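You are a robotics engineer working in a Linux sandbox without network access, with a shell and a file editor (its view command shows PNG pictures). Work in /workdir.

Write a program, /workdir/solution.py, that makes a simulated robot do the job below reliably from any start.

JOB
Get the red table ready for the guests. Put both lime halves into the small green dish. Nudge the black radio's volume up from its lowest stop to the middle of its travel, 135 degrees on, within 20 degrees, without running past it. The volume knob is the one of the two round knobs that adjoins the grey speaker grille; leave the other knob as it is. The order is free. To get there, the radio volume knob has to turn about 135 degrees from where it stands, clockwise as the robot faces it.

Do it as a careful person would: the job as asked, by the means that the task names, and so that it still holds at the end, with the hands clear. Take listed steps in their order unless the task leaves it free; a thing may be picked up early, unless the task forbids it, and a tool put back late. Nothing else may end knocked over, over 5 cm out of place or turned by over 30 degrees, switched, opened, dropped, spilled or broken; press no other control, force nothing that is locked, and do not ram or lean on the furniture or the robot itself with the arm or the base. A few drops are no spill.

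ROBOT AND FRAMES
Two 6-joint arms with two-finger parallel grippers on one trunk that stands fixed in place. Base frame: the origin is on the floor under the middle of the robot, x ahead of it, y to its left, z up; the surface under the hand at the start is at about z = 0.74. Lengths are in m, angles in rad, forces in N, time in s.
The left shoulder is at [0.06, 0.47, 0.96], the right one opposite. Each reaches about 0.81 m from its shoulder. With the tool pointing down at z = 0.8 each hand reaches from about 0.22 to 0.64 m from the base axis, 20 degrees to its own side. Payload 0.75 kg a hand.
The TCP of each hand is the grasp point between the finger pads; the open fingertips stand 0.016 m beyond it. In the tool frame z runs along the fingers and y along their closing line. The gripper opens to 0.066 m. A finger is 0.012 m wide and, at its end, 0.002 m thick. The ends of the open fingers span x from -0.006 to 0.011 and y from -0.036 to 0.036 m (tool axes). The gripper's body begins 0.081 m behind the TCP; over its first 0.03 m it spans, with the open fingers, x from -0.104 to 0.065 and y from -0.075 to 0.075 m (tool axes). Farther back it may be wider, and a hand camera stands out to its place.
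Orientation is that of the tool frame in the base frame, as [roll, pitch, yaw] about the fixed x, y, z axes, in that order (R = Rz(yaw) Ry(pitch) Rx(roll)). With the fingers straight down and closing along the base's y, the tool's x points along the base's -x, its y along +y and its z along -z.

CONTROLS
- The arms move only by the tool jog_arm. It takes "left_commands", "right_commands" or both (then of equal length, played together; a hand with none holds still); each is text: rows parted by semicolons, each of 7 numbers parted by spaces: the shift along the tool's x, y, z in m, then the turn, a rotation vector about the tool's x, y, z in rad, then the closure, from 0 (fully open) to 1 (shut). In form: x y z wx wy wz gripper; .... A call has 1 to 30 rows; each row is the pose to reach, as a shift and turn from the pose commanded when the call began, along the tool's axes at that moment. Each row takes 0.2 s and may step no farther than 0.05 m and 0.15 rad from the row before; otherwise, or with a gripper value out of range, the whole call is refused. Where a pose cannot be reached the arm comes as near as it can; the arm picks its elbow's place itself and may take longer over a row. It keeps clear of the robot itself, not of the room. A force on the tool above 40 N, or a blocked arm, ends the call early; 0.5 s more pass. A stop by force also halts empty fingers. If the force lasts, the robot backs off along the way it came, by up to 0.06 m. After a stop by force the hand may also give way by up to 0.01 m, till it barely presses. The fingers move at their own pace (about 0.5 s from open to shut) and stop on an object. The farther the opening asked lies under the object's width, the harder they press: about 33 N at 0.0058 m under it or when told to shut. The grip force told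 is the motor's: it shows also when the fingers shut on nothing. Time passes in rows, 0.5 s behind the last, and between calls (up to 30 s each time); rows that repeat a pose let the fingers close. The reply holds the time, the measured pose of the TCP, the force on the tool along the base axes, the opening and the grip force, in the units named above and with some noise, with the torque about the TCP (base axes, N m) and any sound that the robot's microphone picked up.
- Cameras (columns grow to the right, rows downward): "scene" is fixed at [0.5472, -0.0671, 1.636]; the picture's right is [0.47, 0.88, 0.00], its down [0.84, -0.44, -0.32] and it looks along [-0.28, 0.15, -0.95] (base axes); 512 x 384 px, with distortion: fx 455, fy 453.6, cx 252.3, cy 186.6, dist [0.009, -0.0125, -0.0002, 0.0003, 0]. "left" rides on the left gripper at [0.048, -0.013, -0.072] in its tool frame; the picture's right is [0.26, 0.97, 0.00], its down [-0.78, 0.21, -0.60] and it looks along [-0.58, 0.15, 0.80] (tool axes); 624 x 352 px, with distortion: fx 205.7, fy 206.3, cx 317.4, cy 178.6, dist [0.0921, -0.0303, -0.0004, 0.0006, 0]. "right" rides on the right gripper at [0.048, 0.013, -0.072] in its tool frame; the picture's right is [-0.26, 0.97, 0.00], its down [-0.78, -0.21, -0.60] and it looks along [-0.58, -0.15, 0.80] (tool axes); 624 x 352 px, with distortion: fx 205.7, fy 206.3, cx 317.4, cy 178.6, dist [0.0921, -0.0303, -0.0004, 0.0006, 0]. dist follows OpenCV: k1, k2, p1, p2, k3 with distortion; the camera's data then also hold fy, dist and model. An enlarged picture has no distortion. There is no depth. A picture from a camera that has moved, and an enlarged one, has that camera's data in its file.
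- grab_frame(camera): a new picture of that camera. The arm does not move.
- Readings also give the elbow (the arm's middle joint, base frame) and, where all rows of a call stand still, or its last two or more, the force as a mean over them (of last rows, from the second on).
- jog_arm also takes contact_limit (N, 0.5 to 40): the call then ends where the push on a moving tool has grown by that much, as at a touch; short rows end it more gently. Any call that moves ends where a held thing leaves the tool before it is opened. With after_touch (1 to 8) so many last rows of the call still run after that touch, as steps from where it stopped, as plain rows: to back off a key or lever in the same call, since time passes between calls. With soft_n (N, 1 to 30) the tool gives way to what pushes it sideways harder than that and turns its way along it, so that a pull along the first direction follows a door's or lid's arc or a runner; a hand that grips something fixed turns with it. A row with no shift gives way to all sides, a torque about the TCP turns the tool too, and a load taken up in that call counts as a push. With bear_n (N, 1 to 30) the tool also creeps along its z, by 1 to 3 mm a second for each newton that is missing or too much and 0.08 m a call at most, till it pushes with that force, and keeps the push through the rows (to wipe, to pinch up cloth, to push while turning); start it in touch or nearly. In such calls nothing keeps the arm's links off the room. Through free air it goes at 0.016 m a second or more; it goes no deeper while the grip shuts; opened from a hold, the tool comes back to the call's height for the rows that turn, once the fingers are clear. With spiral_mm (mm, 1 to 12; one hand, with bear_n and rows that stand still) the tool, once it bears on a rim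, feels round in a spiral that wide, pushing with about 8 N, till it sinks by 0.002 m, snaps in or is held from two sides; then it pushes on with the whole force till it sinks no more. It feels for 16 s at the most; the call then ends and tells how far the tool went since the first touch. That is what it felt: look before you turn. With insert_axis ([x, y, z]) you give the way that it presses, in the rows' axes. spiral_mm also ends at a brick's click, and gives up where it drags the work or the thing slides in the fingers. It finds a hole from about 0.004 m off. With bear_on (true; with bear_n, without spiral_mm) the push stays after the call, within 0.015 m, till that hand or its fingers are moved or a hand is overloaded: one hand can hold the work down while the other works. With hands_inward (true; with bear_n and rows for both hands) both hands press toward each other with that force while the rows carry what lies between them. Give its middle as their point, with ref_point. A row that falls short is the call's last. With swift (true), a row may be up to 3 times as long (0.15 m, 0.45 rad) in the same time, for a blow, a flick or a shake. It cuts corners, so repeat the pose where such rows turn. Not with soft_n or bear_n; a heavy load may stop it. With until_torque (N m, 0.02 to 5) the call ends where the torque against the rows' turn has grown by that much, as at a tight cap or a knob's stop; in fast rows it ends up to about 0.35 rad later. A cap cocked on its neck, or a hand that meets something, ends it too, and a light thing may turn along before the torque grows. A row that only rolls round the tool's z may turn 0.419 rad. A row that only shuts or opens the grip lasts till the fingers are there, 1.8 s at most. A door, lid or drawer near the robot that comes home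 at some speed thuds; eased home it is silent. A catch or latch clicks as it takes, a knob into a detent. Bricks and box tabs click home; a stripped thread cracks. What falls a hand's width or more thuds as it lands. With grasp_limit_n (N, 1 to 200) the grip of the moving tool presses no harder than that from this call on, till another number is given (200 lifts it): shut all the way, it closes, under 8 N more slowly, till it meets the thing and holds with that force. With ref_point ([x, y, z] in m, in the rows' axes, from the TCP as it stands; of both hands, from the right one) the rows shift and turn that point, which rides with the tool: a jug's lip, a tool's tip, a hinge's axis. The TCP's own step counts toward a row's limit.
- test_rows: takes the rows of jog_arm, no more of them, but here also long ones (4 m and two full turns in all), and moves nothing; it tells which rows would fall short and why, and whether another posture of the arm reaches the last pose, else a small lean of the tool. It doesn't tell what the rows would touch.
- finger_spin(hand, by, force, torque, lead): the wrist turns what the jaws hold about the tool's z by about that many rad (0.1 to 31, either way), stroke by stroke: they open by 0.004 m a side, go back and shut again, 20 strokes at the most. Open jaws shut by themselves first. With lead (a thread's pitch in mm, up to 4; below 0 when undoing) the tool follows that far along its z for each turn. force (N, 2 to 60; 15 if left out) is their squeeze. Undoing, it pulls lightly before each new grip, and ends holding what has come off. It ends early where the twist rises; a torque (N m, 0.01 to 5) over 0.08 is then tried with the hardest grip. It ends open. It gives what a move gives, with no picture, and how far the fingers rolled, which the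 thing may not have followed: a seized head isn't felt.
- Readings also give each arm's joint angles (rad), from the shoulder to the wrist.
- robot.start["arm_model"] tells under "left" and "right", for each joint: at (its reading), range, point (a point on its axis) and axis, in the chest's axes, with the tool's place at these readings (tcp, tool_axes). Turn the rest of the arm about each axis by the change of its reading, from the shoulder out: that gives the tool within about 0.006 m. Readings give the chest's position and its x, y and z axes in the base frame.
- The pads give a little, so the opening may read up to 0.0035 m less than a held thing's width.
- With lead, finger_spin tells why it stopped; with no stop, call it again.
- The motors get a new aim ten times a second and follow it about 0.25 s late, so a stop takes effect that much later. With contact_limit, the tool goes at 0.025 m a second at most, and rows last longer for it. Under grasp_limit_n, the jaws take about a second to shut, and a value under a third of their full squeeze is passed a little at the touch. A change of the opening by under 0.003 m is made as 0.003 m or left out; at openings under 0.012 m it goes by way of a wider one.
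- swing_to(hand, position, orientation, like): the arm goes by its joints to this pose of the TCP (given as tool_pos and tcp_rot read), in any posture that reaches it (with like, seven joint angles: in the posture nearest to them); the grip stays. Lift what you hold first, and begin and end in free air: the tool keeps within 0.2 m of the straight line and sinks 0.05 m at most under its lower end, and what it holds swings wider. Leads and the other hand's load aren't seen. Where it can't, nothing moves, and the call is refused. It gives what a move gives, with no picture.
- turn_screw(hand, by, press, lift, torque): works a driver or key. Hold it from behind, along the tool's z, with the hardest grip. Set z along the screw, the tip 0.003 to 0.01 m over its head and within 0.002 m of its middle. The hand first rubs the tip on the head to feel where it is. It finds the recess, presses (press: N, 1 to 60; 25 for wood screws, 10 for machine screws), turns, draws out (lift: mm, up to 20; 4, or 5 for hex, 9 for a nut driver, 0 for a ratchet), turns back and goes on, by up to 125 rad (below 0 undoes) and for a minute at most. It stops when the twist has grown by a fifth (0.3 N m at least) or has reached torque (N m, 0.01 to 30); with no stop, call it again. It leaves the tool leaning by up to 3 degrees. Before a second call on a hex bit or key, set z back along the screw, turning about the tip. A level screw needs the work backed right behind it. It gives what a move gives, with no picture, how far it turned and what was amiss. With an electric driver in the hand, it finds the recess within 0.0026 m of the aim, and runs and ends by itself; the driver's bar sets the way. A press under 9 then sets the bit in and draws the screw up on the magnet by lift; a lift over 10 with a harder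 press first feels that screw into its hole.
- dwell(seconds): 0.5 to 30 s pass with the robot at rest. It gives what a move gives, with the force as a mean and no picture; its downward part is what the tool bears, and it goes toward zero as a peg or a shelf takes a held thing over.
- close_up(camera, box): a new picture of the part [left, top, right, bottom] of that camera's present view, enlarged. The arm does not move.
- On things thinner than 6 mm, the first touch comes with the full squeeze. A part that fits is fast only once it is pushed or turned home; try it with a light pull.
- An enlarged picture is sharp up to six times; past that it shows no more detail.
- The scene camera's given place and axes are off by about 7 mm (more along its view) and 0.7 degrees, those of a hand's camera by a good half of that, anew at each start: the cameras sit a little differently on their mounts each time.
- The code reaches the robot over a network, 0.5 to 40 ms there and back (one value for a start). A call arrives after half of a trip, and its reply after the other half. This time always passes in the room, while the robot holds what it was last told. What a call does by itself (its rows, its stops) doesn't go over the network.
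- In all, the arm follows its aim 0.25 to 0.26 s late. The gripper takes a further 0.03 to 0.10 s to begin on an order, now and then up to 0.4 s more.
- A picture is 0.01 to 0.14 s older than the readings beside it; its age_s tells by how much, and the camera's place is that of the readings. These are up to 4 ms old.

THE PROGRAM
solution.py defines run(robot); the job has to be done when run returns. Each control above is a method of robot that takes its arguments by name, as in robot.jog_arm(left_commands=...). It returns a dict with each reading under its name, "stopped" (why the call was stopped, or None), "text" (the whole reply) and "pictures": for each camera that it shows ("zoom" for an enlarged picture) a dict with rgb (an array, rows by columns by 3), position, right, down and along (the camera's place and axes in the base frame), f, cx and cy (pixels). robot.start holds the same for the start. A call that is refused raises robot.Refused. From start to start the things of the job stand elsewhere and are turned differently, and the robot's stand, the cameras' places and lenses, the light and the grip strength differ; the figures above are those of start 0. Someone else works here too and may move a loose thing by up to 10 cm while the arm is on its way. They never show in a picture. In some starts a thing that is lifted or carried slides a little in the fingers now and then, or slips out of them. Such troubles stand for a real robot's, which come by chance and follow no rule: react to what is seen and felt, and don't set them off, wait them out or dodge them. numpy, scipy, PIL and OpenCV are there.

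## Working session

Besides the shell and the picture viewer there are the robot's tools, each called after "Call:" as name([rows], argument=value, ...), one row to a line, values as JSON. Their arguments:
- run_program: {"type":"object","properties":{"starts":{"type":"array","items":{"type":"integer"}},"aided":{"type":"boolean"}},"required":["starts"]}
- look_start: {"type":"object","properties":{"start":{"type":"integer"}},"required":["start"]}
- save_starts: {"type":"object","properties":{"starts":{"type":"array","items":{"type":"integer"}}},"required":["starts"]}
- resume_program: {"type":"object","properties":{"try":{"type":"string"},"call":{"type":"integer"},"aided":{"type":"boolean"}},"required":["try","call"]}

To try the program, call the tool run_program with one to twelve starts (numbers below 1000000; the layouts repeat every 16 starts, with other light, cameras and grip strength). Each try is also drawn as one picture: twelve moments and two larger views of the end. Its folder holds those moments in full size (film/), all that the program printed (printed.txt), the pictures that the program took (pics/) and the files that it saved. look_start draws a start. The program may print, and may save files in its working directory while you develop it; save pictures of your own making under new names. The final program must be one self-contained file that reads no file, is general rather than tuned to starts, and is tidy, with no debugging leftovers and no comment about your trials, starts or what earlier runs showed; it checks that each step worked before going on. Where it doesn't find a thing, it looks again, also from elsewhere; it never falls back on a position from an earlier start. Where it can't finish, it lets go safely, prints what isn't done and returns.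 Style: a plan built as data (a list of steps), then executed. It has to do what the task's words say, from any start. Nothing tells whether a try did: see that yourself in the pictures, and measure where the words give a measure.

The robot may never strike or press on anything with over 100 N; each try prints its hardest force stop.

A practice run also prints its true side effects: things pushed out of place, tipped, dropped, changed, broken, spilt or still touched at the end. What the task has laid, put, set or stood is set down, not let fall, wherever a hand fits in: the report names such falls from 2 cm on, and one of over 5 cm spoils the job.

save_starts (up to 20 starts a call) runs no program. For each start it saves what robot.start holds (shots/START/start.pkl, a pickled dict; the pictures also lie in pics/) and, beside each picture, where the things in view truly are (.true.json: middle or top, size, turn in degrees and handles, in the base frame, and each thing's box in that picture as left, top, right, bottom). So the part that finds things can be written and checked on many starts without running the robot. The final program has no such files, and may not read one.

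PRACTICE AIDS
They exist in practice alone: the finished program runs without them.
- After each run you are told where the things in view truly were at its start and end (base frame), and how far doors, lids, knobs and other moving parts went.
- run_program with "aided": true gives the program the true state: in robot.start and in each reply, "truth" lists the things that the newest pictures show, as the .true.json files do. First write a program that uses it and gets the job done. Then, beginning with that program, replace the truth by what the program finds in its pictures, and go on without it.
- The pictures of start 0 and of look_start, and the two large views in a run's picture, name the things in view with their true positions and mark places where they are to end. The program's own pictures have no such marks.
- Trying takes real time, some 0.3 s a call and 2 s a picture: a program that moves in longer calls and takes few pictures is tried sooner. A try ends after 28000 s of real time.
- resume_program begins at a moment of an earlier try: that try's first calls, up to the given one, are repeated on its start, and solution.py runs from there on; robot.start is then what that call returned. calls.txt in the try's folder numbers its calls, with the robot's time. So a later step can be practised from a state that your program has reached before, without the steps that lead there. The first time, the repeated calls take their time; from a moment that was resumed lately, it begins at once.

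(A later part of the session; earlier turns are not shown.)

```bash
cd /workdir; cat dev/p2_vision.py
```

```text
# ------------------------------------------------------------------ vision

def sample(image, pixels):
    return map_coordinates(image, [pixels[..., 1], pixels[..., 0]], order=1, mode="nearest")


def blur(image, sigma):
    return cv2.GaussianBlur(image.astype(np.float32), (0, 0), sigma)


def greenness(rgb):
    """From -1 on the red table to 1 on green things, whatever the light."""
    red, green, _ = np.moveaxis(blur(rgb, 1.0), -1, 0)
    return (green - red) / (green + red + 20)


def yellowness(rgb):
    """Tells a lime's yellow-green from the dish's blue-green."""
    red, green, blue = np.moveaxis(blur(rgb, 1.0), -1, 0)
    return (red - blue) / (green + 20)


def brightness(rgb):
    return np.log(blur(rgb, 1.0).max(axis=-1) + 12)


def ring(count):
    angles = np.arange(count) * 2 * np.pi / count
    return np.column_stack([np.cos(angles), np.sin(angles), np.zeros(count)])


def find_edges(camera, image, points, outward, reach):
    """Near each outline point, the pixel where the image falls most steeply outward."""
    pixels = camera.project(points)
    scale = camera.focal[0] / np.maximum((points - camera.position) @ camera.axes[:, 2], 0.02)
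    tangent = camera.project(points + 1e-4 * outward[1]) - pixels
    normal = unit(tangent[:, ::-1] * [1, -1] + 1e-12)
    normal *= np.sign(np.sum(normal * (camera.project(points + 1e-4 * outward[0]) - pixels), 1))[:, None]
    span = max(3.0, reach * np.median(scale))
    offsets = np.arange(-span, span + 0.1, 0.5)
    line = pixels[:, None] + offsets[:, None] * normal[:, None]
    fall = sample(image, line - 1.5 * normal[:, None]) - sample(image, line + 1.5 * normal[:, None])
    best = fall.argmax(axis=1)
    rows = np.arange(len(points))
    edges = line[rows, best]
    seen = camera.inside(edges, 4) & (best > 0) & (best < len(offsets) - 1)
    return edges, normal, np.where(seen, fall[rows, best], 0.0), scale


def fit_outline(camera, image, outline, guess, spread, contrast, reaches):
    """Fits a model's outline to the edges of an image.

    outline(values) gives points, with their outward and tangent directions;
    spread tells how far each value may plausibly lie from guess. Returns the
    values and, for each point, whether an edge confirms it.
    """
    values = np.array(guess, float)
    for reach in reaches:
        points, outward = outline(values)
        edges, normal, fall, scale = find_edges(camera, image, points, outward, reach)
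        strong = fall > contrast
        if strong.sum() < 8:
            return values, np.zeros(len(points), bool)
        slack = np.maximum(0.15 * reach * scale, 0.6)

        def gaps(trial):
            return np.sum((camera.project(outline(trial)[0]) - edges) * normal, axis=1)

        def residuals(trial):
            gap = (gaps(trial) / slack)[strong]
            return np.r_[np.sign(gap) * np.sqrt(np.log1p(gap ** 2)), (trial - guess) / spread]

        values = least_squares(residuals, values, x_scale=spread, max_nfev=15).x
    return values, strong & (np.abs(gaps(values)) < np.maximum(0.0008 * scale, 1.2))


def limeness(rgb):
    """High on lime, low on both the red table and the blue-green dish."""
    return np.minimum(2 * greenness(rgb) + 0.3, yellowness(rgb))


def round_spots(camera, image, middle, half, radius, contrast, count):
    """Likely centres of bright discs on the level of middle, best first."""
    pitch = radius / 16
    steps = np.arange(-half, half, pitch)
    points = middle + np.stack(np.meshgrid(steps, steps, [0.0], indexing="ij"), -1)[:, :, 0]
    pixels = camera.project(points)
    view = blur(sample(image, pixels), 0.8)
    slope = np.array(np.gradient(view)) * camera.inside(pixels)
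    slope /= np.hypot(*slope) + contrast / 3
    offsets = np.mgrid[-22:23, -22:23].astype(np.float32)
    distance = np.hypot(*offsets) + 1e-6
    votes = np.zeros_like(view)
    for size in (14.0, 15.5, 17.0, 18.5):
        band = np.exp(-0.5 * (distance - size) ** 2)
        kernels = -offsets / distance * band / band.sum()
        votes = np.maximum(votes, sum(cv2.filter2D(s.astype(np.float32), -1, k)
                                      for s, k in zip(slope, kernels)))
    peaks = np.argwhere((votes == cv2.dilate(votes, np.ones((13, 13)))) & (votes > 0.1))
    peaks = sorted(peaks, key=lambda peak: -votes[tuple(peak)])
    return [points[tuple(peak)] for peak in peaks[:count]]


def with_directions(points):
    tangent = unit(np.roll(points, -1, axis=0) - np.roll(points, 1, axis=0))
    return points, (unit(points - points.mean(axis=0)), tangent)


def lime_outline(centre, eye, dome=1.0):
    """The silhouette of a half whose cut face has that centre; dome is up (1) or down (-1)."""
    scale = np.array([LIME_RADIUS, LIME_RADIUS, dome * LIME_HEIGHT])
    view = (eye - centre) / scale
    across = unit(np.cross(view, [0.0, 1.0, 0.0]))
    points = ring(48)[:, :2] @ np.array([across, np.cross(unit(view), across)])
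    points = view / (view @ view) + points * np.sqrt(max(1 - 1 / (view @ view), 0.01))
    points[:, 2] = np.maximum(points[:, 2], 0)
    return with_directions(centre + unit(points) * scale)


def disc_mean(camera, image, centre, radius):
    points = np.vstack([centre + ring(16) * radius * part for part in (0.45, 0.65, 0.85)])
    return float(np.median(sample(image, camera.project(points))))


def find_limes(camera, middle, half, depth_spread, least=0.6):
    """Lime halves around middle as (centre of the cut face, share of the outline seen)."""
    image, green = limeness(camera.rgb), greenness(camera.rgb)
    found = []
    for spot in round_spots(camera, image, middle + 0.003 * UP, half, LIME_RADIUS, 0.1, 6):
        if disc_mean(camera, image, spot, LIME_RADIUS) < 0.15:
            continue
        centre, seen = fit_outline(camera, image, lambda c: lime_outline(c, camera.position),
                                   spot - 0.003 * UP, [0.02, 0.02, depth_spread], 0.06,
                                   (0.006, 0.004, 0.002))
        if (seen.mean() >= least and disc_mean(camera, green, centre, LIME_RADIUS) > 0
                and all(np.linalg.norm(centre - other) > 0.012 for other, _ in found)):
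            found.append((centre, seen.mean()))
    return sorted(found, key=lambda lime: -lime[1])


def find_dish(camera, middle, half, depth_spread, least=0.5):
    """The centre of the dish's rim and the share of the rim seen, or None."""
    image = greenness(camera.rgb)
    found = []
    for spot in round_spots(camera, image, middle, half, DISH_RADIUS, 0.1, 3):
        centre, seen = fit_outline(camera, image, lambda c: with_directions(c + ring(64) * DISH_RADIUS),
                                   spot, [0.03, 0.03, depth_spread], 0.12, (0.010, 0.005, 0.003))
        wall = sample(image, camera.project(centre + ring(64) * 0.85 * DISH_RADIUS))
        if seen.mean() >= least and np.median(wall[seen]) > 0.15:
            found.append((centre, seen.mean()))
    return max(found, key=lambda dish: dish[1], default=None)


def limes_in_dish(camera, rim):
    """How many halves the lime colour within the rim makes up."""
    image = limeness(camera.rgb)
    steps = np.arange(-0.05, 0.05, 0.001)
    grid = np.stack(np.meshgrid(steps, steps, [0.0]), -1)[:, :, 0]
    pixels = camera.project(rim + grid - 0.025 * UP)
    within = np.linalg.norm(camera.on_level(pixels, rim[2]) - rim, axis=-1) < 0.9 * DISH_RADIUS
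    wall = np.percentile(sample(image, camera.project(rim + ring(48) * 0.85 * DISH_RADIUS)), 40)
    mask = ((sample(image, pixels) > wall + 0.22) & within & camera.inside(pixels)).astype(np.uint8)
    mask = cv2.morphologyEx(mask, cv2.MORPH_OPEN, np.ones((4, 4)))
    patches = cv2.findContours(mask, cv2.RETR_EXTERNAL, cv2.CHAIN_APPROX_SIMPLE)[0]
    area = sum(cv2.contourArea(cv2.convexHull(patch)) for patch in patches) * 1e-6
    return int(np.searchsorted([0.4, 1.25], area / (np.pi * LIME_RADIUS ** 2)))


def mount_error(camera, position, axes, width):
    """How far the hand camera sits from its stated place, from the fingertips' corners."""
    shade = blur(camera.rgb.max(axis=-1), 0.8)
    rows, tips = [], []
    for side in (-1, 1):
        tip = position + axes @ [TIP_HALF_WIDTH, side * width / 2, TIP_LENGTH]
        pixel = camera.project(tip)
        columns, lines = np.meshgrid(*map(np.arange, camera.size))
        scale = np.linalg.norm(camera.project(tip + 0.001 * axes[:, 1]) - pixel)
        window = np.hypot(columns - pixel[0], lines - pixel[1]) < 20 * scale
        if window.sum() < 500:
            return None
        dark, light = np.percentile(shade[window], [3, 60])
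        mask = (window & (shade < dark + 0.38 * (light - dark))).astype(np.uint8)
        count, labels, stats, _ = cv2.connectedComponentsWithStats(
            cv2.morphologyEx(mask, cv2.MORPH_OPEN, np.ones((3, 3))))
        if count < 2:
            return None
        finger = np.argwhere(labels == 1 + stats[1:, cv2.CC_STAT_AREA].argmax())[:, ::-1]
        toward = unit(camera.project(tip + axes @ [0.002, -side * 0.001, 0]) - pixel)
        corner = finger[np.argsort(finger @ toward)[-4:]].mean(axis=0) + 1.5 * toward
        ray = camera.rays(corner)
        rows.append(np.eye(3) - np.outer(ray, ray))
        tips.append(rows[-1] @ (tip - camera.position))
    error = np.linalg.lstsq(np.vstack(rows), np.concatenate(tips), rcond=None)[0]
    misfit = np.linalg.norm(np.vstack(rows) @ error - np.concatenate(tips))
    return axes.T @ error if misfit < 0.0012 and np.linalg.norm(error) < 0.018 else None


def panel_model():
    """Outlines of the volume knob, the other knob and the grille, in the radio's frame."""
    circle = ring(48)[:, [2, 0, 1]]
    points = [circle * KNOB_RADIUS, circle * KNOB_RADIUS - [0, KNOB_SPACING, 0]]
    tangents = [np.cross([1, 0, 0], circle)] * 2
    for corner, following in zip(GRILLE, np.roll(GRILLE, -1, axis=0)):
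        points.append(corner + np.linspace(0.05, 0.95, 30)[:, None] * (following - corner))
        tangents.append(np.tile(unit(following - corner), (30, 1)))
    tangents = np.vstack(tangents)
    return np.vstack(points), np.cross(tangents, [1, 0, 0]), tangents


def fit_panel(camera, knob, axes, shift_spread, turn_spread, reaches):
    """Refines the radio's frame; also tells how much of each of its three outlines is seen."""
    points, outward, tangents = panel_model()

    def outline(values):
        turn = (rot(values[3:]) @ axes).T
        return values[:3] + points @ turn, (outward @ turn, tangents @ turn)

    values, seen = fit_outline(camera, brightness(camera.rgb), outline, np.r_[knob, 0, 0, 0],
                               np.repeat([shift_spread, turn_spread], 3), 0.12, reaches)
    return values[:3], rot(values[3:]) @ axes, np.array([s.mean() for s in np.split(seen, [48, 96])])


def grey_quadrangles(camera):
    """Four-cornered grey patches on a darker ground."""
    grey = blur(camera.rgb.min(axis=-1), 1.5)
    found = []
    for level in np.geomspace(14, 170, 16):
        mask = cv2.morphologyEx((grey > level).astype(np.uint8), cv2.MORPH_OPEN, np.ones((5, 5)))
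        for contour in cv2.findContours(mask, cv2.RETR_LIST, cv2.CHAIN_APPROX_SIMPLE)[0]:
            hull, area = cv2.convexHull(contour), cv2.contourArea(contour)
            if area < 1000 or area < 0.7 * cv2.contourArea(hull):
                continue
            corners = cv2.approxPolyDP(hull, 0.04 * cv2.arcLength(hull, True), True)[:, 0].astype(float)
            if len(corners) == 4 and all(np.abs(corners.mean(0) - f.mean(0)).max() > 1.5 for f in found):
                found.append(corners)
    return found


def find_radio(camera):
    """The radio's frame from its grille and the two knobs beside it, or None."""
    found = []
    for corners in grey_quadrangles(camera):
        rays = camera.rays(corners)
        way = unit(rays.mean(axis=0))
        if abs(way[2]) > 0.9:
            continue
        left = unit(np.cross(UP, way))
        order = np.argsort(np.arctan2(rays @ np.cross(way, left), rays @ left))
        corners, rays = corners[order], rays[order]
        distance = np.linalg.norm(GRILLE[2] - GRILLE[0]) / np.linalg.norm(rays[2] - rays[0])
        start = camera.position + distance * way - GRILLE.mean(axis=0)

        def residuals(values):
            pixels = camera.project(values[:3] + GRILLE @ rot(values[3:]).T)
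            return np.r_[(pixels - corners).ravel() / 2, values[3:] / [0.08, 0.08, 0.5]]

        fit = least_squares(residuals, np.r_[start, 0, 0, 0], x_scale=0.05, max_nfev=30)
        if fit.cost < 40 and abs(fit.x[2] - TABLE - KNOB_HEIGHT) < 0.07:
            knob, axes, seen = fit_panel(camera, fit.x[:3], rot(fit.x[3:]), 0.03, 0.1,
                                         (0.008, 0.005, 0.003))
            if seen.min() > 0.55:
                found.append((knob, axes, seen))
    return max(found, key=lambda radio: radio[2].sum(), default=None)


def pointer_angle(camera, knob, axes):
    """Degrees clockwise from upright of the pale line on a knob's face, or None."""
    image = np.log(blur(camera.rgb.min(axis=-1), 0.8) + 15)
    angles = np.arange(-90.0, 270.0)
    sine, cosine = np.sin(np.radians(angles)), np.cos(np.radians(angles))
    along = np.column_stack([0 * sine, -sine, cosine])[:, None] @ axes.T
    across = np.column_stack([0 * sine, cosine, sine])[:, None] @ axes.T
    line = knob - POINTER_RISE * axes[:, 0] + np.linspace(0.0050, 0.0095, 10)[:, None] * along

    def strip(offset):
        return sample(image, camera.project(line + offset * across))

    middle = (strip(-0.0006) + strip(0.0) + strip(0.0006)) / 3
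    ridge = (middle - np.maximum(strip(-0.0020), strip(0.0020))).mean(axis=1)
    best = ridge.argmax()
    near = np.abs(angles - angles[best]) < 25
    weights = np.maximum(ridge - 0.5 * ridge[best], 0) * near + 1e-12
    distinct = ridge[best] - max(ridge[~near].max(), 0) > 0.12
    return float(weights @ angles / weights.sum()) if distinct else None
```

```bash
cd /workdir; cat dev/p3_room.py; cat dev/dbg.py; cat dev/build.sh
```

```text
# --------------------------------------------------------------- clearance

def box_points(low, high):
    sides = [np.linspace(a, b, int(np.ceil((b - a) / 0.028)) + 1) for a, b in zip(low, high)]
    return np.array(list(product(*sides)))


def box_distance(points, low, high):
    beyond = np.maximum(low - points, points - high)
    return np.linalg.norm(np.maximum(beyond, 0), axis=1) + np.minimum(beyond.max(axis=1), 0)


def finger_points(width):
    """Corners of the tapering fingers in the tool frame."""
    return np.array([(edge * (TIP_HALF_WIDTH + 0.37 * back),
                      side * (width / 2 + outer * (0.002 + 0.42 * back)), TIP_LENGTH - back)
                     for back in np.arange(0, 0.067, 0.006)
                     for edge, side, outer in product((-1, 1), (-1, 1), (0, 1))])


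HAND_BODY = np.vstack([box_points(*box) for box in (
    ((-0.030, -0.078, -0.097), (0.030, 0.078, -0.072)),
    ((0.030, -0.025, -0.090), (0.065, 0.025, -0.060)),
    ((-0.115, -0.028, -0.135), (-0.030, 0.028, -0.085)),
    ((-0.035, -0.035, -0.240), (0.035, 0.035, -0.100)))])
RADIO_BOXES = np.array([((0.013, -0.078, -0.060), (0.102, 0.182, 0.096)),
                        ((-0.001, -0.062, -0.015), (0.016, 0.015, 0.015)),
                        ((0.048, -0.040, 0.090), (0.070, 0.145, 0.137))])
TRUNK_BOX = np.array([(-0.5, -0.7, 0.0), (0.185, 0.7, 0.83)])


class Room:
    """Where the things were last seen, and how much room a hand has among them."""

    def __init__(self):
        self.radio = self.dish = None
        self.limes = []

    def clearance(self, position, axes, width, spare=()):
        """The hand's least distance from all but the things at spare, less what is unsure."""
        points = position + np.vstack([HAND_BODY, finger_points(width)]) @ axes.T
        gaps = [box_distance(points, *TRUNK_BOX).min()]
        if self.radio is not None:
            local = (points - self.radio[0]) @ self.radio[1]
            gaps += [box_distance(local, *box).min() - 0.02 for box in RADIO_BOXES]
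        things = [(lime, LIME_RADIUS, LIME_HEIGHT) for lime in self.limes]
        if self.dish is not None:
            things.append((self.dish, DISH_RADIUS + 0.004, DISH_HEIGHT))
        for centre, radius, height in things:
            if not any(centre is other for other in spare):
                aside = np.linalg.norm((points - centre)[:, :2], axis=1) - radius
                gaps.append(np.maximum(aside, points[:, 2] - TABLE - height).min())
        return min(gaps)

    def stances(self, arm, spot, width, spare):
        """For each tilt, the best (merit, yaw) that brings the fingertips to spot."""
        away = spot - arm.chain.shoulder
        bearing = np.degrees(np.arctan2(away[1], away[0]))
        best = {}
        for tilt in (0, 8, 16, 24, 32, -8, -16, -24):
            ranked = []
            for yaw in range(-150, 151, 10):
                axes = tool_axes(yaw, tilt)
                poses = [spot - (TIP_LENGTH + back) * axes[:, 2] for back in (0, 0.06, 0.12)]
                slack = min(arm.chain.slack(pose, axes) for pose in poses)
                if slack > 0.028:
                    room = min(self.clearance(pose, axes, width, spare) for pose in poses)
                    ranked.append((min(room, 0.03) - 0.0003 * abs(tilt) - 0.00003 * abs(yaw - bearing / 2)
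                                   - 0.5 * max(0.05 - slack, 0), yaw, poses, room))
            for merit, yaw, poses, room in sorted(ranked, key=lambda entry: -entry[0]):
                if room > -0.005 and all(
                        arm.chain.inverse(pose, tool_axes(yaw, tilt), arm.chain.at, 0.15) is not None
                        for pose in poses):
                    best[tilt] = (merit, yaw)
                    break
        return best

    def route(self, arm, goal, axes, spare=(), lifts=(0.0, 0.03, 0.07, 0.12, 0.18)):
        """Poses that lead to the goal: the least detour that keeps clear."""
        wanted = min(0.02, self.clearance(arm.p, arm.r, arm.width, spare) - 0.003,
                     self.clearance(goal, axes, arm.width, spare) - 0.003)
        pulls = [np.zeros(3)] + [size * unit(np.array(way)) for size in (0.05, 0.10)
                                 for way in ((-1.0, 0, 0), (-0.6, arm.side, 0))]
        best = (-0.015, None)
        for lift, pull in sorted(product(lifts, pulls), key=lambda d: d[0] + np.linalg.norm(d[1])):
            poses = [(goal, axes)]
            if lift or pull.any():
                top = max(min(arm.p[2], goal[2]) + lift, 0)
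                poses = [(np.r_[(p + pull)[:2], max(p[2], top)], r)
                         for p, r in ((arm.p, arm.r), (goal, axes))] + poses
            path = arm.joint_path(poses)
            if path is None:
                continue
            stops = [arm.chain.forward(q)[:2] for q in path]
            if min(arm.chain.slack(p, r) for p, r in stops) < min(0.018, arm.chain.slack(arm.p, arm.r) - 0.003):
                continue
            room = min(self.clearance(p, r @ arm.twist, arm.width, spare) for p, r in stops) - wanted
            if room >= 0:
                return poses
            best = max(best, (room, poses), key=lambda entry: entry[0])
        if best[1] is None:
            raise Trouble(f"the {arm.hand} arm has no clear way")
        return best[1]


def resting_place(axes, held, width, lying):
    """Where, from the foot of the dish's middle, the held half's cut face can go lowest.

    held is the half's frame in the tool; lying are the halves already there.
    """
    face = np.vstack([ring(24) * LIME_RADIUS * part for part in (1.0, 0.7, 0.35)])
    points = np.vstack([face @ (axes @ held[1]).T, (finger_points(width) - held[0]) @ axes.T])
    steps = np.arange(-0.024, 0.0241, 0.002)
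    spots = np.array([(x, y, 0.0) for x, y in product(steps, steps) if np.hypot(x, y) < 0.0245])
    placed = spots[:, None] + points
    floor = np.interp(np.linalg.norm(placed[..., :2], axis=-1) + 0.001, *DISH_WALL)
    for lime in lying:
        off = np.linalg.norm((placed - lime)[..., :2], axis=-1) / (LIME_RADIUS + 0.001)
        dome = DISH_WALL[1][0] + LIME_HEIGHT * np.sqrt(np.maximum(1 - off ** 2, 0))
        floor = np.maximum(floor, np.where(off < 1, dome, 0))
    spots[:, 2] = (floor - placed[..., 2]).max(axis=1)
    apart = sum(np.linalg.norm((spots - lime)[:, :2], axis=1) for lime in lying)
    return spots[np.argmin(spots[:, 2] - 0.6 * apart + 0.05 * np.linalg.norm(spots[:, :2], axis=1))]

import pickle
np.set_printoptions(precision=4, suppress=True, linewidth=200)
LOG = []; LAGS = []
_f = open('log.txt', 'w')
def say(*a):
    _print(' '.join(str(x) for x in a).replace('array', '').replace('np.float64', '').replace('  ', ' '), file=_f); _f.flush()
_print = print
def print(*a):
    say('##', *a)
    if not a[0].startswith('done'): _print(*a)
def keep(tag, cam, arm=None, **kw):
    e = dict(tag=tag, cam=dict(cam.__dict__), **kw)
    if arm is not None:
        e.update(hand=arm.hand, p=arm.p, r=arm.r, q=arm.q, width=arm.width, truth=arm.reply.get('truth'))
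    LOG.append(e)
_follow = Arm.follow
def follow(self, poses, *a, **k):
    q0 = self.q
    try: _follow(self, poses, *a, **k)
    finally:
        path = None
        LAGS.append((self.hand, q0, self.q, self.aim - self.q, len(poses), k.get('free', True)))
        say(' mv', self.hand[0], self.reply['time'], len(poses), poses[-1][0].round(3), 'e', ((self.p - poses[-1][0]) * 1000).round(1), 'F', self.reply[self.hand + '_force'], 'w', self.width, self.reply['stopped'] or '', *[f'{k}:{v}' for k, v in self.reply.items() if 'short' in k or 'heard' in k])
Arm.follow = follow
_grip = Arm.grip
def grip(self, *a, **k):
    _grip(self, *a, **k); say(' grip', self.hand[0], self.reply['time'], a, self.width, self.reply[self.hand + '_gripper_force'], self.reply.get('heard', ''))
Arm.grip = grip
_look = Arm.look
def look(self, point, radius):
    import sys
    c = _look(self, point, radius); keep(sys._getframe(1).f_code.co_name, c, self, at=point, radius=radius); return c
Arm.look = look
_sl = Job.scene_look
def sl(self, point, radius):
    c = _sl(self, point, radius); keep('scene', c, at=point, radius=radius); return c
Job.scene_look = sl
_lt = Arm.learn_twist
def lt(self, a, b):
    t = _lt(self, a, b); say(' twist', np.degrees(rotvec(t)).round(1), np.degrees(rotvec(self.twist)).round(1)); return t
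Arm.learn_twist = lt
def _wrap(name, fmt=lambda r: r):
    f = globals()[name]
    def g(*a, **k):
        r = f(*a, **k); say(f' {name} #{len(LOG) - 1}', None if r is None else fmt(r)); return r
    globals()[name] = g
_wrap('find_limes', lambda r: [(p, round(float(s), 2)) for p, s in r]); _wrap('find_dish', lambda r: (r[0], round(float(r[1]), 2))); _wrap('limes_in_dish'); _wrap('mount_error'); _wrap('resting_place')
_wrap('pointer_angle', lambda r: round(r, 1)); _wrap('find_radio', lambda r: (r[0], np.degrees(rotvec(r[1])).round(1), r[2].round(2))); _wrap('fit_panel', lambda r: (r[0], np.degrees(rotvec(r[1])).round(1), r[2].round(2)))
def _wrapm(name):
    f = getattr(Job, name)
    def g(self, *a, **k):
        say('>', name, *[x.hand if isinstance(x, Arm) else x for x in a if np.ndim(x) < 2]); return f(self, *a, **k)
    setattr(Job, name, g)
for _n in ('pick', 'put_in_dish', 'hand_over', 'set_down', 'survey', 'turn_knob'): _wrapm(_n)
_run = run
def run(robot):
    try: _run(robot)
    finally:
        pickle.dump(LOG, open('log.pkl', 'wb')); pickle.dump(LAGS, open('lags.pkl', 'wb'))
cd /workdir
if [ "$1" = clean ]; then cat dev/p[0-9]_*.py > solution.py; else cat dev/p[0-9]_*.py $1 dev/dbg.py > solution.py; fi
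python3 -m py_compile solution.py
```

```bash
cd /workdir; cat dev/p4_job.py
```

```text
# --------------------------------------------------------------------- job

class Job:
    """The actions and the checks from which the plan is built."""

    def __init__(self, robot):
        self.robot = robot
        self.arms = {hand: Arm(robot, hand) for hand in ("left", "right")}
        self.scene = Camera(robot.start["pictures"]["scene"])
        self.room = Room()
        self.in_dish, self.occupied = None, False
        self.knob = self.knob_zero = self.knob_turned = None
        self.misses = 0

    # ------------------------------------------------------------- moving

    def travel(self, arm, goal, axes, spare=(), step=0.035, **options):
        for last_try in (False, False, True):
            try:
                return arm.follow(self.room.route(arm, goal, axes, spare, **options), step)
            except Stopped:
                if last_try or arm.load is not None and not self.holds(arm):
                    raise

    def is_parked(self, arm):
        return np.linalg.norm(arm.p - PARK * [1, arm.side, 1]) < 0.04

    def park(self, arm):
        if self.is_parked(arm):
            return
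        if self.room.radio is None and arm.p[2] < 1.01:
            arm.move(np.r_[arm.p[:2] - [0.02, 0], PARK[2]], arm.r)
        self.travel(arm, PARK * [1, arm.side, 1], tool_axes())

    def hands_clear(self):
        return all(self.is_parked(arm) and arm.load is None for arm in self.arms.values())

    def clear_hands(self):
        for arm in self.arms.values():
            self.let_go(arm)
            self.park(arm)

    def let_go(self, arm):
        """Sets down what the hand holds, opens it and draws it back from the table."""
        if self.holds(arm):
            self.set_down(arm, arm.load.home, arm.load.home_axes)
        arm.load = None
        if arm.closure > 0.5:
            arm.grip(0.040 if arm.r[2, 2] > -0.7 else OPEN)
        if arm.p[2] < TABLE + 0.09:
            arm.move(arm.p - 0.06 * arm.r[:, 2], arm.r, step=0.02)
        if arm.closure > 0:
            arm.grip(OPEN)

    # ------------------------------------------------------------- looking

    def calibrated(self, hand):
        return self.arms[hand].mount is not None

    def calibrate(self, hand):
        """Finds the hand camera's place from the fingertips, until two views agree."""
        arm, found = self.arms[hand], []
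        self.park(self.arms["left" if hand == "right" else "right"])
        for x, y, yaw in ((0.30, 0.06, 0), (0.28, 0.09, -20), (0.27, 0.05, 25), (0.32, 0.12, -40),
                          (0.26, 0.12, 50), (0.30, 0.18, -70)):
            self.travel(arm, np.array([x, arm.side * y, 0.98]), tool_axes(arm.side * yaw, -10))
            error = mount_error(arm.look(arm.p + TIP_LENGTH * arm.r[:, 2], 0.03), arm.p, arm.r, arm.width)
            if error is None:
                continue
            for other in found:
                if np.linalg.norm(error - other) < 0.0015:
                    arm.mount = (error + other) / 2
                    return
            found.append(error)
        raise Trouble(f"the {hand} camera does not show the fingertips clearly")

    def radio_known(self):
        return self.room.radio is not None

    def look_for_radio(self):
        arm = self.arms["right"]
        self.park(self.arms["left"])
        for place, yaw, tilt in (((0.29, -0.14, 0.93), 0, 50), ((0.27, -0.18, 0.96), 0, 42),
                                 ((0.29, -0.06, 0.94), 10, 50), ((0.28, -0.26, 0.95), 0, 46),
                                 ((0.26, -0.12, 1.00), 0, 32)):
            self.travel(arm, np.array(place), tool_axes(yaw, tilt))
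            ahead = arm.p + rot([0, 0, np.radians(yaw)]) @ [0.23, 0.02, -0.12]
            for radius in (0.18, 0.5):
                camera = arm.look(ahead, radius)
                radio = find_radio(camera)
                if radio is not None:
                    self.knob = radio[:2]
                    upright = rot(np.cross(radio[1][:, 2], UP))
                    knob = camera.position + upright @ (radio[0] - camera.position)
                    self.room.radio = (np.r_[knob[:2], TABLE + KNOB_HEIGHT], upright @ radio[1])
                    return
        raise Trouble("the radio is not to be seen")

    def scene_look(self, point, radius):
        return zoom(self.robot, "scene", self.scene, point, radius)

    def take_stock(self, camera, look, spread):
        """Adds the dish and the halves that a wide picture shows, each confirmed from near."""
        middle = np.array([0.45, 0.0, TABLE])
        rough = find_dish(camera, middle + DISH_HEIGHT * UP, 0.42, spread, 0.35)
        if rough is not None:
            near = look(rough[0], 0.07)
            dish = find_dish(near, rough[0], 0.07, spread)
            if dish is not None:
                self.room.dish = np.r_[dish[0][:2], TABLE + DISH_HEIGHT]
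                self.in_dish = max(self.in_dish, limes_in_dish(near, dish[0]))
        for rough, _ in find_limes(camera, middle, 0.42, spread, 0.3):
            known = [(lime, 0.03) for lime in self.room.limes] + [(self.room.dish, DISH_RADIUS)]
            if all(thing is None or np.linalg.norm((rough - thing)[:2]) > size for thing, size in known):
                for lime, _ in find_limes(look(rough, 0.05), rough, 0.035, spread)[:1]:
                    self.room.limes.append(np.r_[lime[:2], TABLE])

    def survey(self):
        """Finds the dish and both halves afresh: from above, then if need be with the hands."""
        self.clear_hands()
        self.room.dish, self.room.limes, self.in_dish = None, [], 0
        self.scene = Camera(self.robot.grab_frame(camera="scene")["pictures"]["scene"])
        self.take_stock(self.scene, self.scene_look, 0.002)
        for hand, place in (("left", (0.33, 0.14, 0.98)), ("right", (0.32, -0.12, 0.98)),
                            ("left", (0.43, 0.18, 0.98)), ("left", (0.25, 0.12, 0.98))):
            if self.room.dish is not None and self.in_dish + len(self.room.limes) >= 2:
                return
            arm = self.arms[hand]
            self.travel(arm, np.array(place), tool_axes(0, -12))
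            self.take_stock(arm.look(arm.p - 0.2 * UP, 1.0), arm.look, 0.015)
            self.park(arm)

    # --------------------------------------------------------------- limes

    def dish_holds(self, count):
        if self.in_dish is None:
            self.survey()
        return self.in_dish >= count and len(self.room.limes) <= 2 - count

    def holds(self, arm):
        return arm.load is not None and arm.width > 0.02

    def add_lime(self, count):
        """Brings one more half into the dish, or within reach of the hand that can."""
        self.occupied, self.in_dish = self.in_dish > 0, None
        if self.room.dish is None or not self.room.limes:
            raise Trouble("the dish is not to be seen" if self.room.dish is None else "a half is not to be seen")
        rim = self.room.dish
        floor = rim - 0.03 * UP
        puts = {arm: self.room.stances(arm, floor, 0.048, [rim]) for arm in self.arms.values()}
        picks, direct = [], []
        for lime, arm in product(self.room.limes, self.arms.values()):
            for tilt, (merit, yaw) in self.room.stances(arm, lime, OPEN, [lime]).items():
                picks.append((merit, arm, lime, yaw, tilt))
                direct += [(merit + other - 0.0003 * abs(tilt - lean), arm, lime, yaw, tilt)
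                           for lean, (other, _) in puts[arm].items()
                           if abs(tilt - lean) <= 8 and min(merit, other) > -0.005]
        if not picks or not any(puts.values()):
            raise Trouble("a half or the dish is out of reach")
        _, arm, lime, yaw, tilt = max(direct or picks, key=lambda option: option[0])
        self.pick(arm, lime, yaw, tilt)
        if direct or puts[arm] and self.dish_stance(arm) is not None:
            self.put_in_dish(arm)
        else:
            self.hand_over(arm)

    def see_lime(self, arm, guess, radius, half):
        found = find_limes(arm.look(guess, radius), guess, half, 0.03)
        if not found:
            raise Trouble("the half is no longer where it was seen")
        return min((lime for lime, _ in found), key=lambda lime: np.linalg.norm(lime - guess))

    def pick(self, arm, listed, yaw, tilt):
        axes = tool_axes(yaw, tilt)
        height = 0.002 + TIP_HALF_WIDTH * abs(np.sin(np.radians(tilt))) - 0.001 * min(self.misses, 2)

        def above(lime, back):
            return lime + height * UP - (TIP_LENGTH + back) * axes[:, 2]

        self.travel(arm, above(listed, 0.125), axes)
        arm.move(above(listed, 0.105), axes)
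        lime = self.see_lime(arm, listed, 0.075, 0.075)
        if np.linalg.norm((lime - listed)[:2]) > 0.05:
            raise Trouble("the half has been moved")
        first = (arm.p, lime)
        arm.move(above(lime, 0.045), axes, step=0.02)
        lime = self.see_lime(arm, lime, 0.045, 0.04)
        lime = arm.p + arm.learn_twist(first, (arm.p, lime)) @ (lime - arm.p)
        for _ in range(3):
            arm.move(above(lime, 0.024), axes, step=0.012, within=0.003)
            lime = self.see_lime(arm, lime, 0.04, 0.035)
            arm.follow([(above(lime, 0.0), axes)], step=0.008, free=False)
            lime = self.see_lime(arm, lime, 0.035, 0.03)
            off = arm.r.T @ (above(lime, 0.0) - arm.p)
            if abs(off[0]) < 0.003 and abs(off[1]) < 0.006 and abs(off[2]) < 0.003:
                break
        else:
            raise Trouble("the fingers do not come down around the half")
        arm.grip(0, LIME_FORCE)
        for _ in range(3):
            if arm.width < 2 * LIME_RADIUS + 0.002:
                break
            arm.follow([(arm.p + 0.002 * UP, axes)], free=False)
            arm.grip(0, LIME_FORCE)
        lime = lime - arm.r[:, 1] * (arm.r[:, 1] @ (lime - arm.p))
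        arm.load = Load(arm.r.T @ (lime - arm.p), arm.r.T, tilt, lime, axes, lime - listed)
        self.room.limes = [other for other in self.room.limes if other is not listed]
        self.misses += 1
        if self.holds(arm):
            arm.move(arm.p + 0.012 * UP, axes, step=0.006)
        if not self.holds(arm):
            raise Trouble("the half slid out of the fingers")
        self.misses = 0

    def carry(self, arm, spot, axes, spare=()):
        """Brings the held half's cut face to spot, a little higher than the dish's rim."""
        rise = spot[2] - (arm.p + arm.r @ arm.load.place)[2]
        if rise > 0.004:
            arm.move(arm.p + rise * UP, arm.r, step=0.015, within=0.004)
        goal = spot - axes @ arm.load.place
        self.travel(arm, goal, axes, spare, step=0.025, lifts=(0.0, 0.03))
        if not self.holds(arm):
            raise Trouble("the half slipped out of the fingers")

    def release(self, arm, spot, axes):
        """Lowers the held half's cut face to spot, opens just clear of it and draws back."""
        arm.follow([(spot - axes @ arm.load.place, axes)], step=0.008, free=False)
        arm.load = None
        arm.grip(2 * LIME_RADIUS + 0.005)
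        arm.move(arm.p + 0.07 * unit(UP - axes[:, 2]), axes, step=0.015)
        arm.grip(OPEN)

    def set_down(self, arm, spot, axes):
        self.carry(arm, spot + (DISH_HEIGHT + 0.012) * UP, axes)
        self.release(arm, spot + 0.002 * UP, axes)

    def dish_stance(self, arm):
        rim = self.room.dish
        options = [(merit - 0.0003 * abs(tilt - arm.load.tilt), yaw, tilt)
                   for tilt, (merit, yaw) in self.room.stances(arm, rim - 0.03 * UP, 0.048, [rim]).items()
                   if abs(tilt - arm.load.tilt) <= 16]
        return tool_axes(*max(options)[1:]) if options else None

    def put_in_dish(self, arm):
        load, shift = arm.load, arm.load.shift
        for _ in range(3):
            axes = self.dish_stance(arm)
            if axes is None:
                raise Trouble("the dish is out of this hand's reach")
            guess = self.room.dish + shift
            self.carry(arm, guess + 0.014 * UP, axes, [self.room.dish])
            camera = arm.look(guess, 0.075)
            dish = find_dish(camera, guess, 0.12, 0.03, 0.4)
            if dish is not None and np.linalg.norm((dish[0] - guess)[:2]) < 0.025:
                break
            if dish is not None:
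                self.room.dish = np.r_[(dish[0] - shift)[:2], self.room.dish[2]]
                continue
            dish = find_dish(self.scene_look(self.room.dish, 0.2), self.room.dish, 0.17, 0.002, 0.4)
            if dish is None:
                raise Trouble("the dish is no longer where it was seen")
            self.room.dish = dish[0]
        else:
            raise Trouble("the dish does not stay in its place")
        rim = dish[0]
        foot = rim - DISH_HEIGHT * UP
        expected = arm.p + arm.r @ load.place
        for lime, _ in find_limes(camera, expected, 0.03, 0.004, 0.5)[:1]:
            if np.linalg.norm(lime - expected) < 0.012:
                load.place = arm.r.T @ (lime - arm.p)
        lying = [lime - foot for lime, _ in find_limes(camera, foot + 0.004 * UP, 0.045, 0.002, 0.4)
                 if lime[2] < foot[2] + 0.02][:1]
        if self.occupied and not lying:
            lying = [np.zeros(3)]
        spot = resting_place(axes, (load.place, load.axes), 2 * LIME_RADIUS + 0.005,
                             lying if self.occupied else [])
        arm.move(np.r_[(foot + spot)[:2], rim[2] + 0.004] - axes @ load.place, axes, step=0.012, within=0.002)
        dish = find_dish(arm.look(rim, 0.065), rim, 0.06, 0.02, 0.35)
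        if dish is None or np.linalg.norm(dish[0] - rim) > 0.012:
            raise Trouble("the dish is no longer under the hand")
        if not self.holds(arm):
            raise Trouble("the half slipped out of the fingers")
        self.release(arm, dish[0] - (DISH_HEIGHT - 0.002) * UP + spot, axes)

    def hand_over(self, arm):
        """Sets the half down on bare table that both hands reach."""
        other = self.arms["left" if arm.hand == "right" else "right"]
        camera = self.scene
        red = greenness(camera.rgb) < -0.15
        options = []
        for x, y in product((0.28, 0.32, 0.36, 0.40), (-0.04, 0.0, 0.04)):
            spot = np.array([x, y, TABLE])
            around = camera.project(np.vstack([spot + ring(16) * size for size in (0.015, 0.03, 0.045)]))
            mine = self.room.stances(arm, spot, OPEN, ()).get(arm.load.tilt)
            theirs = self.room.stances(other, spot, OPEN, ())
            if mine and theirs:
                bare = sample(red.astype(np.float32), around).mean()
                options.append((min(mine[0], max(theirs.values())[0]) + 0.05 * bare, x, y, mine[1]))
        if not options:
            raise Trouble("there is no free place between the hands")
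        _, x, y, yaw = max(options)
        self.set_down(arm, np.array([x, y, TABLE]) + arm.load.shift, tool_axes(yaw, arm.load.tilt))

    # --------------------------------------------------------------- radio

    def volume_set(self):
        return self.knob_turned is not None and abs(self.knob_turned - VOLUME_TURN) < 9

    def knob_pose(self, back, roll):
        """The hand leans down toward the knob, as its body would not clear the table if level."""
        knob, frame = self.knob
        axes = frame @ tool_axes(0, 62, roll)
        return knob + 0.004 * frame[:, 0] - (TIP_LENGTH - 0.0035 + back) * axes[:, 2], axes

    def see_knob(self, arm, radius, turn_spread=0.01):
        knob, frame = self.knob
        camera = arm.look(knob + 0.3 * (radius - 0.03) * frame[:, 1], radius)
        knob, frame, seen = fit_panel(camera, knob, frame, 0.02, turn_spread,
                                      (0.25 * radius, 0.007, 0.004, 0.002))
        if seen[0] < 0.6 or seen[2] < 0.04:
            raise Trouble("the volume knob is no longer where it was seen")
        self.knob = (knob, frame)
        return camera

    def read_volume(self, arm, roll):
        """Looks at the pointer from just before the knob and notes how far it has come."""
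        self.knob_turned = None
        for back, extra in ((0.022, 0), (0.035, -12), (0.05, 12)):
            arm.move(*self.knob_pose(back, roll + extra), step=0.025, within=0.004)
            angle = pointer_angle(self.see_knob(arm, 0.04), *self.knob)
            if angle is not None:
                if self.knob_zero is None:
                    self.knob_zero = angle
                self.knob_turned = angle - self.knob_zero
                return
        raise Trouble("the knob's pointer cannot be read")

    def turn_knob(self, arm, roll, degrees):
        """One stroke: takes the knob by its sides, rolls the wrist, lets go and draws back."""
        for _ in range(3):
            arm.move(*self.knob_pose(0.016, roll), step=0.02, within=0.002)
            self.see_knob(arm, 0.037)
            arm.follow([self.knob_pose(0.0, roll)], step=0.006)
            self.see_knob(arm, 0.035)
            off = arm.r.T @ (self.knob_pose(0.0, roll)[0] - arm.p)
            if np.abs(off).max() < 0.002:
                break
        if np.abs(off).max() > 0.004:
            raise Trouble("the fingers do not come to the knob's sides")
        self.knob_turned = None
        arm.grip(0, KNOB_FORCE)
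        if not 0.021 < arm.width < 0.035:
            raise Trouble("the fingers did not get the knob")
        arm.follow([(arm.p, arm.r @ rot([0, 0, np.radians(degrees)]))], step=0.02, free=False)
        arm.grip(0.040)
        arm.move(arm.p - 0.022 * arm.r[:, 2], arm.r, step=0.011)

    def set_volume(self):
        arm = self.arms["right"]
        self.in_dish = None
        self.look_for_radio()
        self.travel(arm, *self.knob_pose(0.13, 0))
        arm.move(*self.knob_pose(0.11, 0))
        self.see_knob(arm, 0.09, 0.05)
        first = (arm.p, self.knob[0])
        arm.move(*self.knob_pose(0.045, 0), step=0.02)
        self.see_knob(arm, 0.055, 0.02)
        turn = arm.learn_twist(first, (arm.p, self.knob[0]))
        self.knob = (arm.p + turn @ (self.knob[0] - arm.p), turn @ self.knob[1])
        arm.grip(0.040)
        highest = np.degrees(arm.chain.limits[5, 1] - arm.q[5]) - 12
        self.read_volume(arm, min(highest, 0))
        for _ in range(8):
            if self.volume_set():
                break
            missing = VOLUME_TURN - 2 - self.knob_turned
            degrees = missing / np.ceil(abs(missing) / 50)
            self.turn_knob(arm, min(highest - abs(degrees) / 2, 0) - degrees / 2, degrees)
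            self.read_volume(arm, min(highest, 0))
        arm.move(*self.knob_pose(0.10, min(highest, 0)))
        arm.grip(OPEN)


@dataclass
class Load:
    """A held half: its frame in the tool, how and where it was taken."""

    place: np.ndarray
    axes: np.ndarray
    tilt: float
    home: np.ndarray
    home_axes: np.ndarray
    shift: np.ndarray


# -------------------------------------------------------------------- plan

@dataclass
class Step:
    """action is repeated, up to tries times, until done says that the goal holds."""

    goal: str
    action: callable
    done: callable
    arguments: tuple = ()
    tries: int = 2


PLAN = [
    Step("hands out of the way", Job.clear_hands, Job.hands_clear),
    Step("left camera aligned with its fingers", Job.calibrate, Job.calibrated, ("left",)),
    Step("right camera aligned with its fingers", Job.calibrate, Job.calibrated, ("right",)),
    Step("radio found", Job.look_for_radio, Job.radio_known),
    Step("first lime half in the dish", Job.add_lime, Job.dish_holds, (1,), 7),
    Step("second lime half in the dish", Job.add_lime, Job.dish_holds, (2,), 7),
    Step("volume knob at the middle of its travel", Job.set_volume, Job.volume_set, (), 4),
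    Step("both lime halves still in the dish", Job.add_lime, Job.dish_holds, (2,), 3),
    Step("hands clear", Job.clear_hands, Job.hands_clear, (), 3),
]


def execute(job, step):
    """Returns None when the step's goal holds, else what kept it from that."""
    reason = "the check still fails"
    for tries_left in range(step.tries, -1, -1):
        try:
            if step.done(job, *step.arguments):
                return None
            if tries_left:
                step.action(job, *step.arguments)
        except (Trouble, job.robot.Refused) as trouble:
            reason = str(trouble)
            print(f"{step.goal}: {reason}")
            try:
                job.clear_hands()
            except (Trouble, job.robot.Refused) as further:
                print(f"{step.goal}: {further}")
    return reason


def run(robot):
    job = Job(robot)
    for step in PLAN:
        reason = execute(job, step)
        print(f"done: {step.goal}" if reason is None else f"NOT DONE: {step.goal} ({reason})")
```

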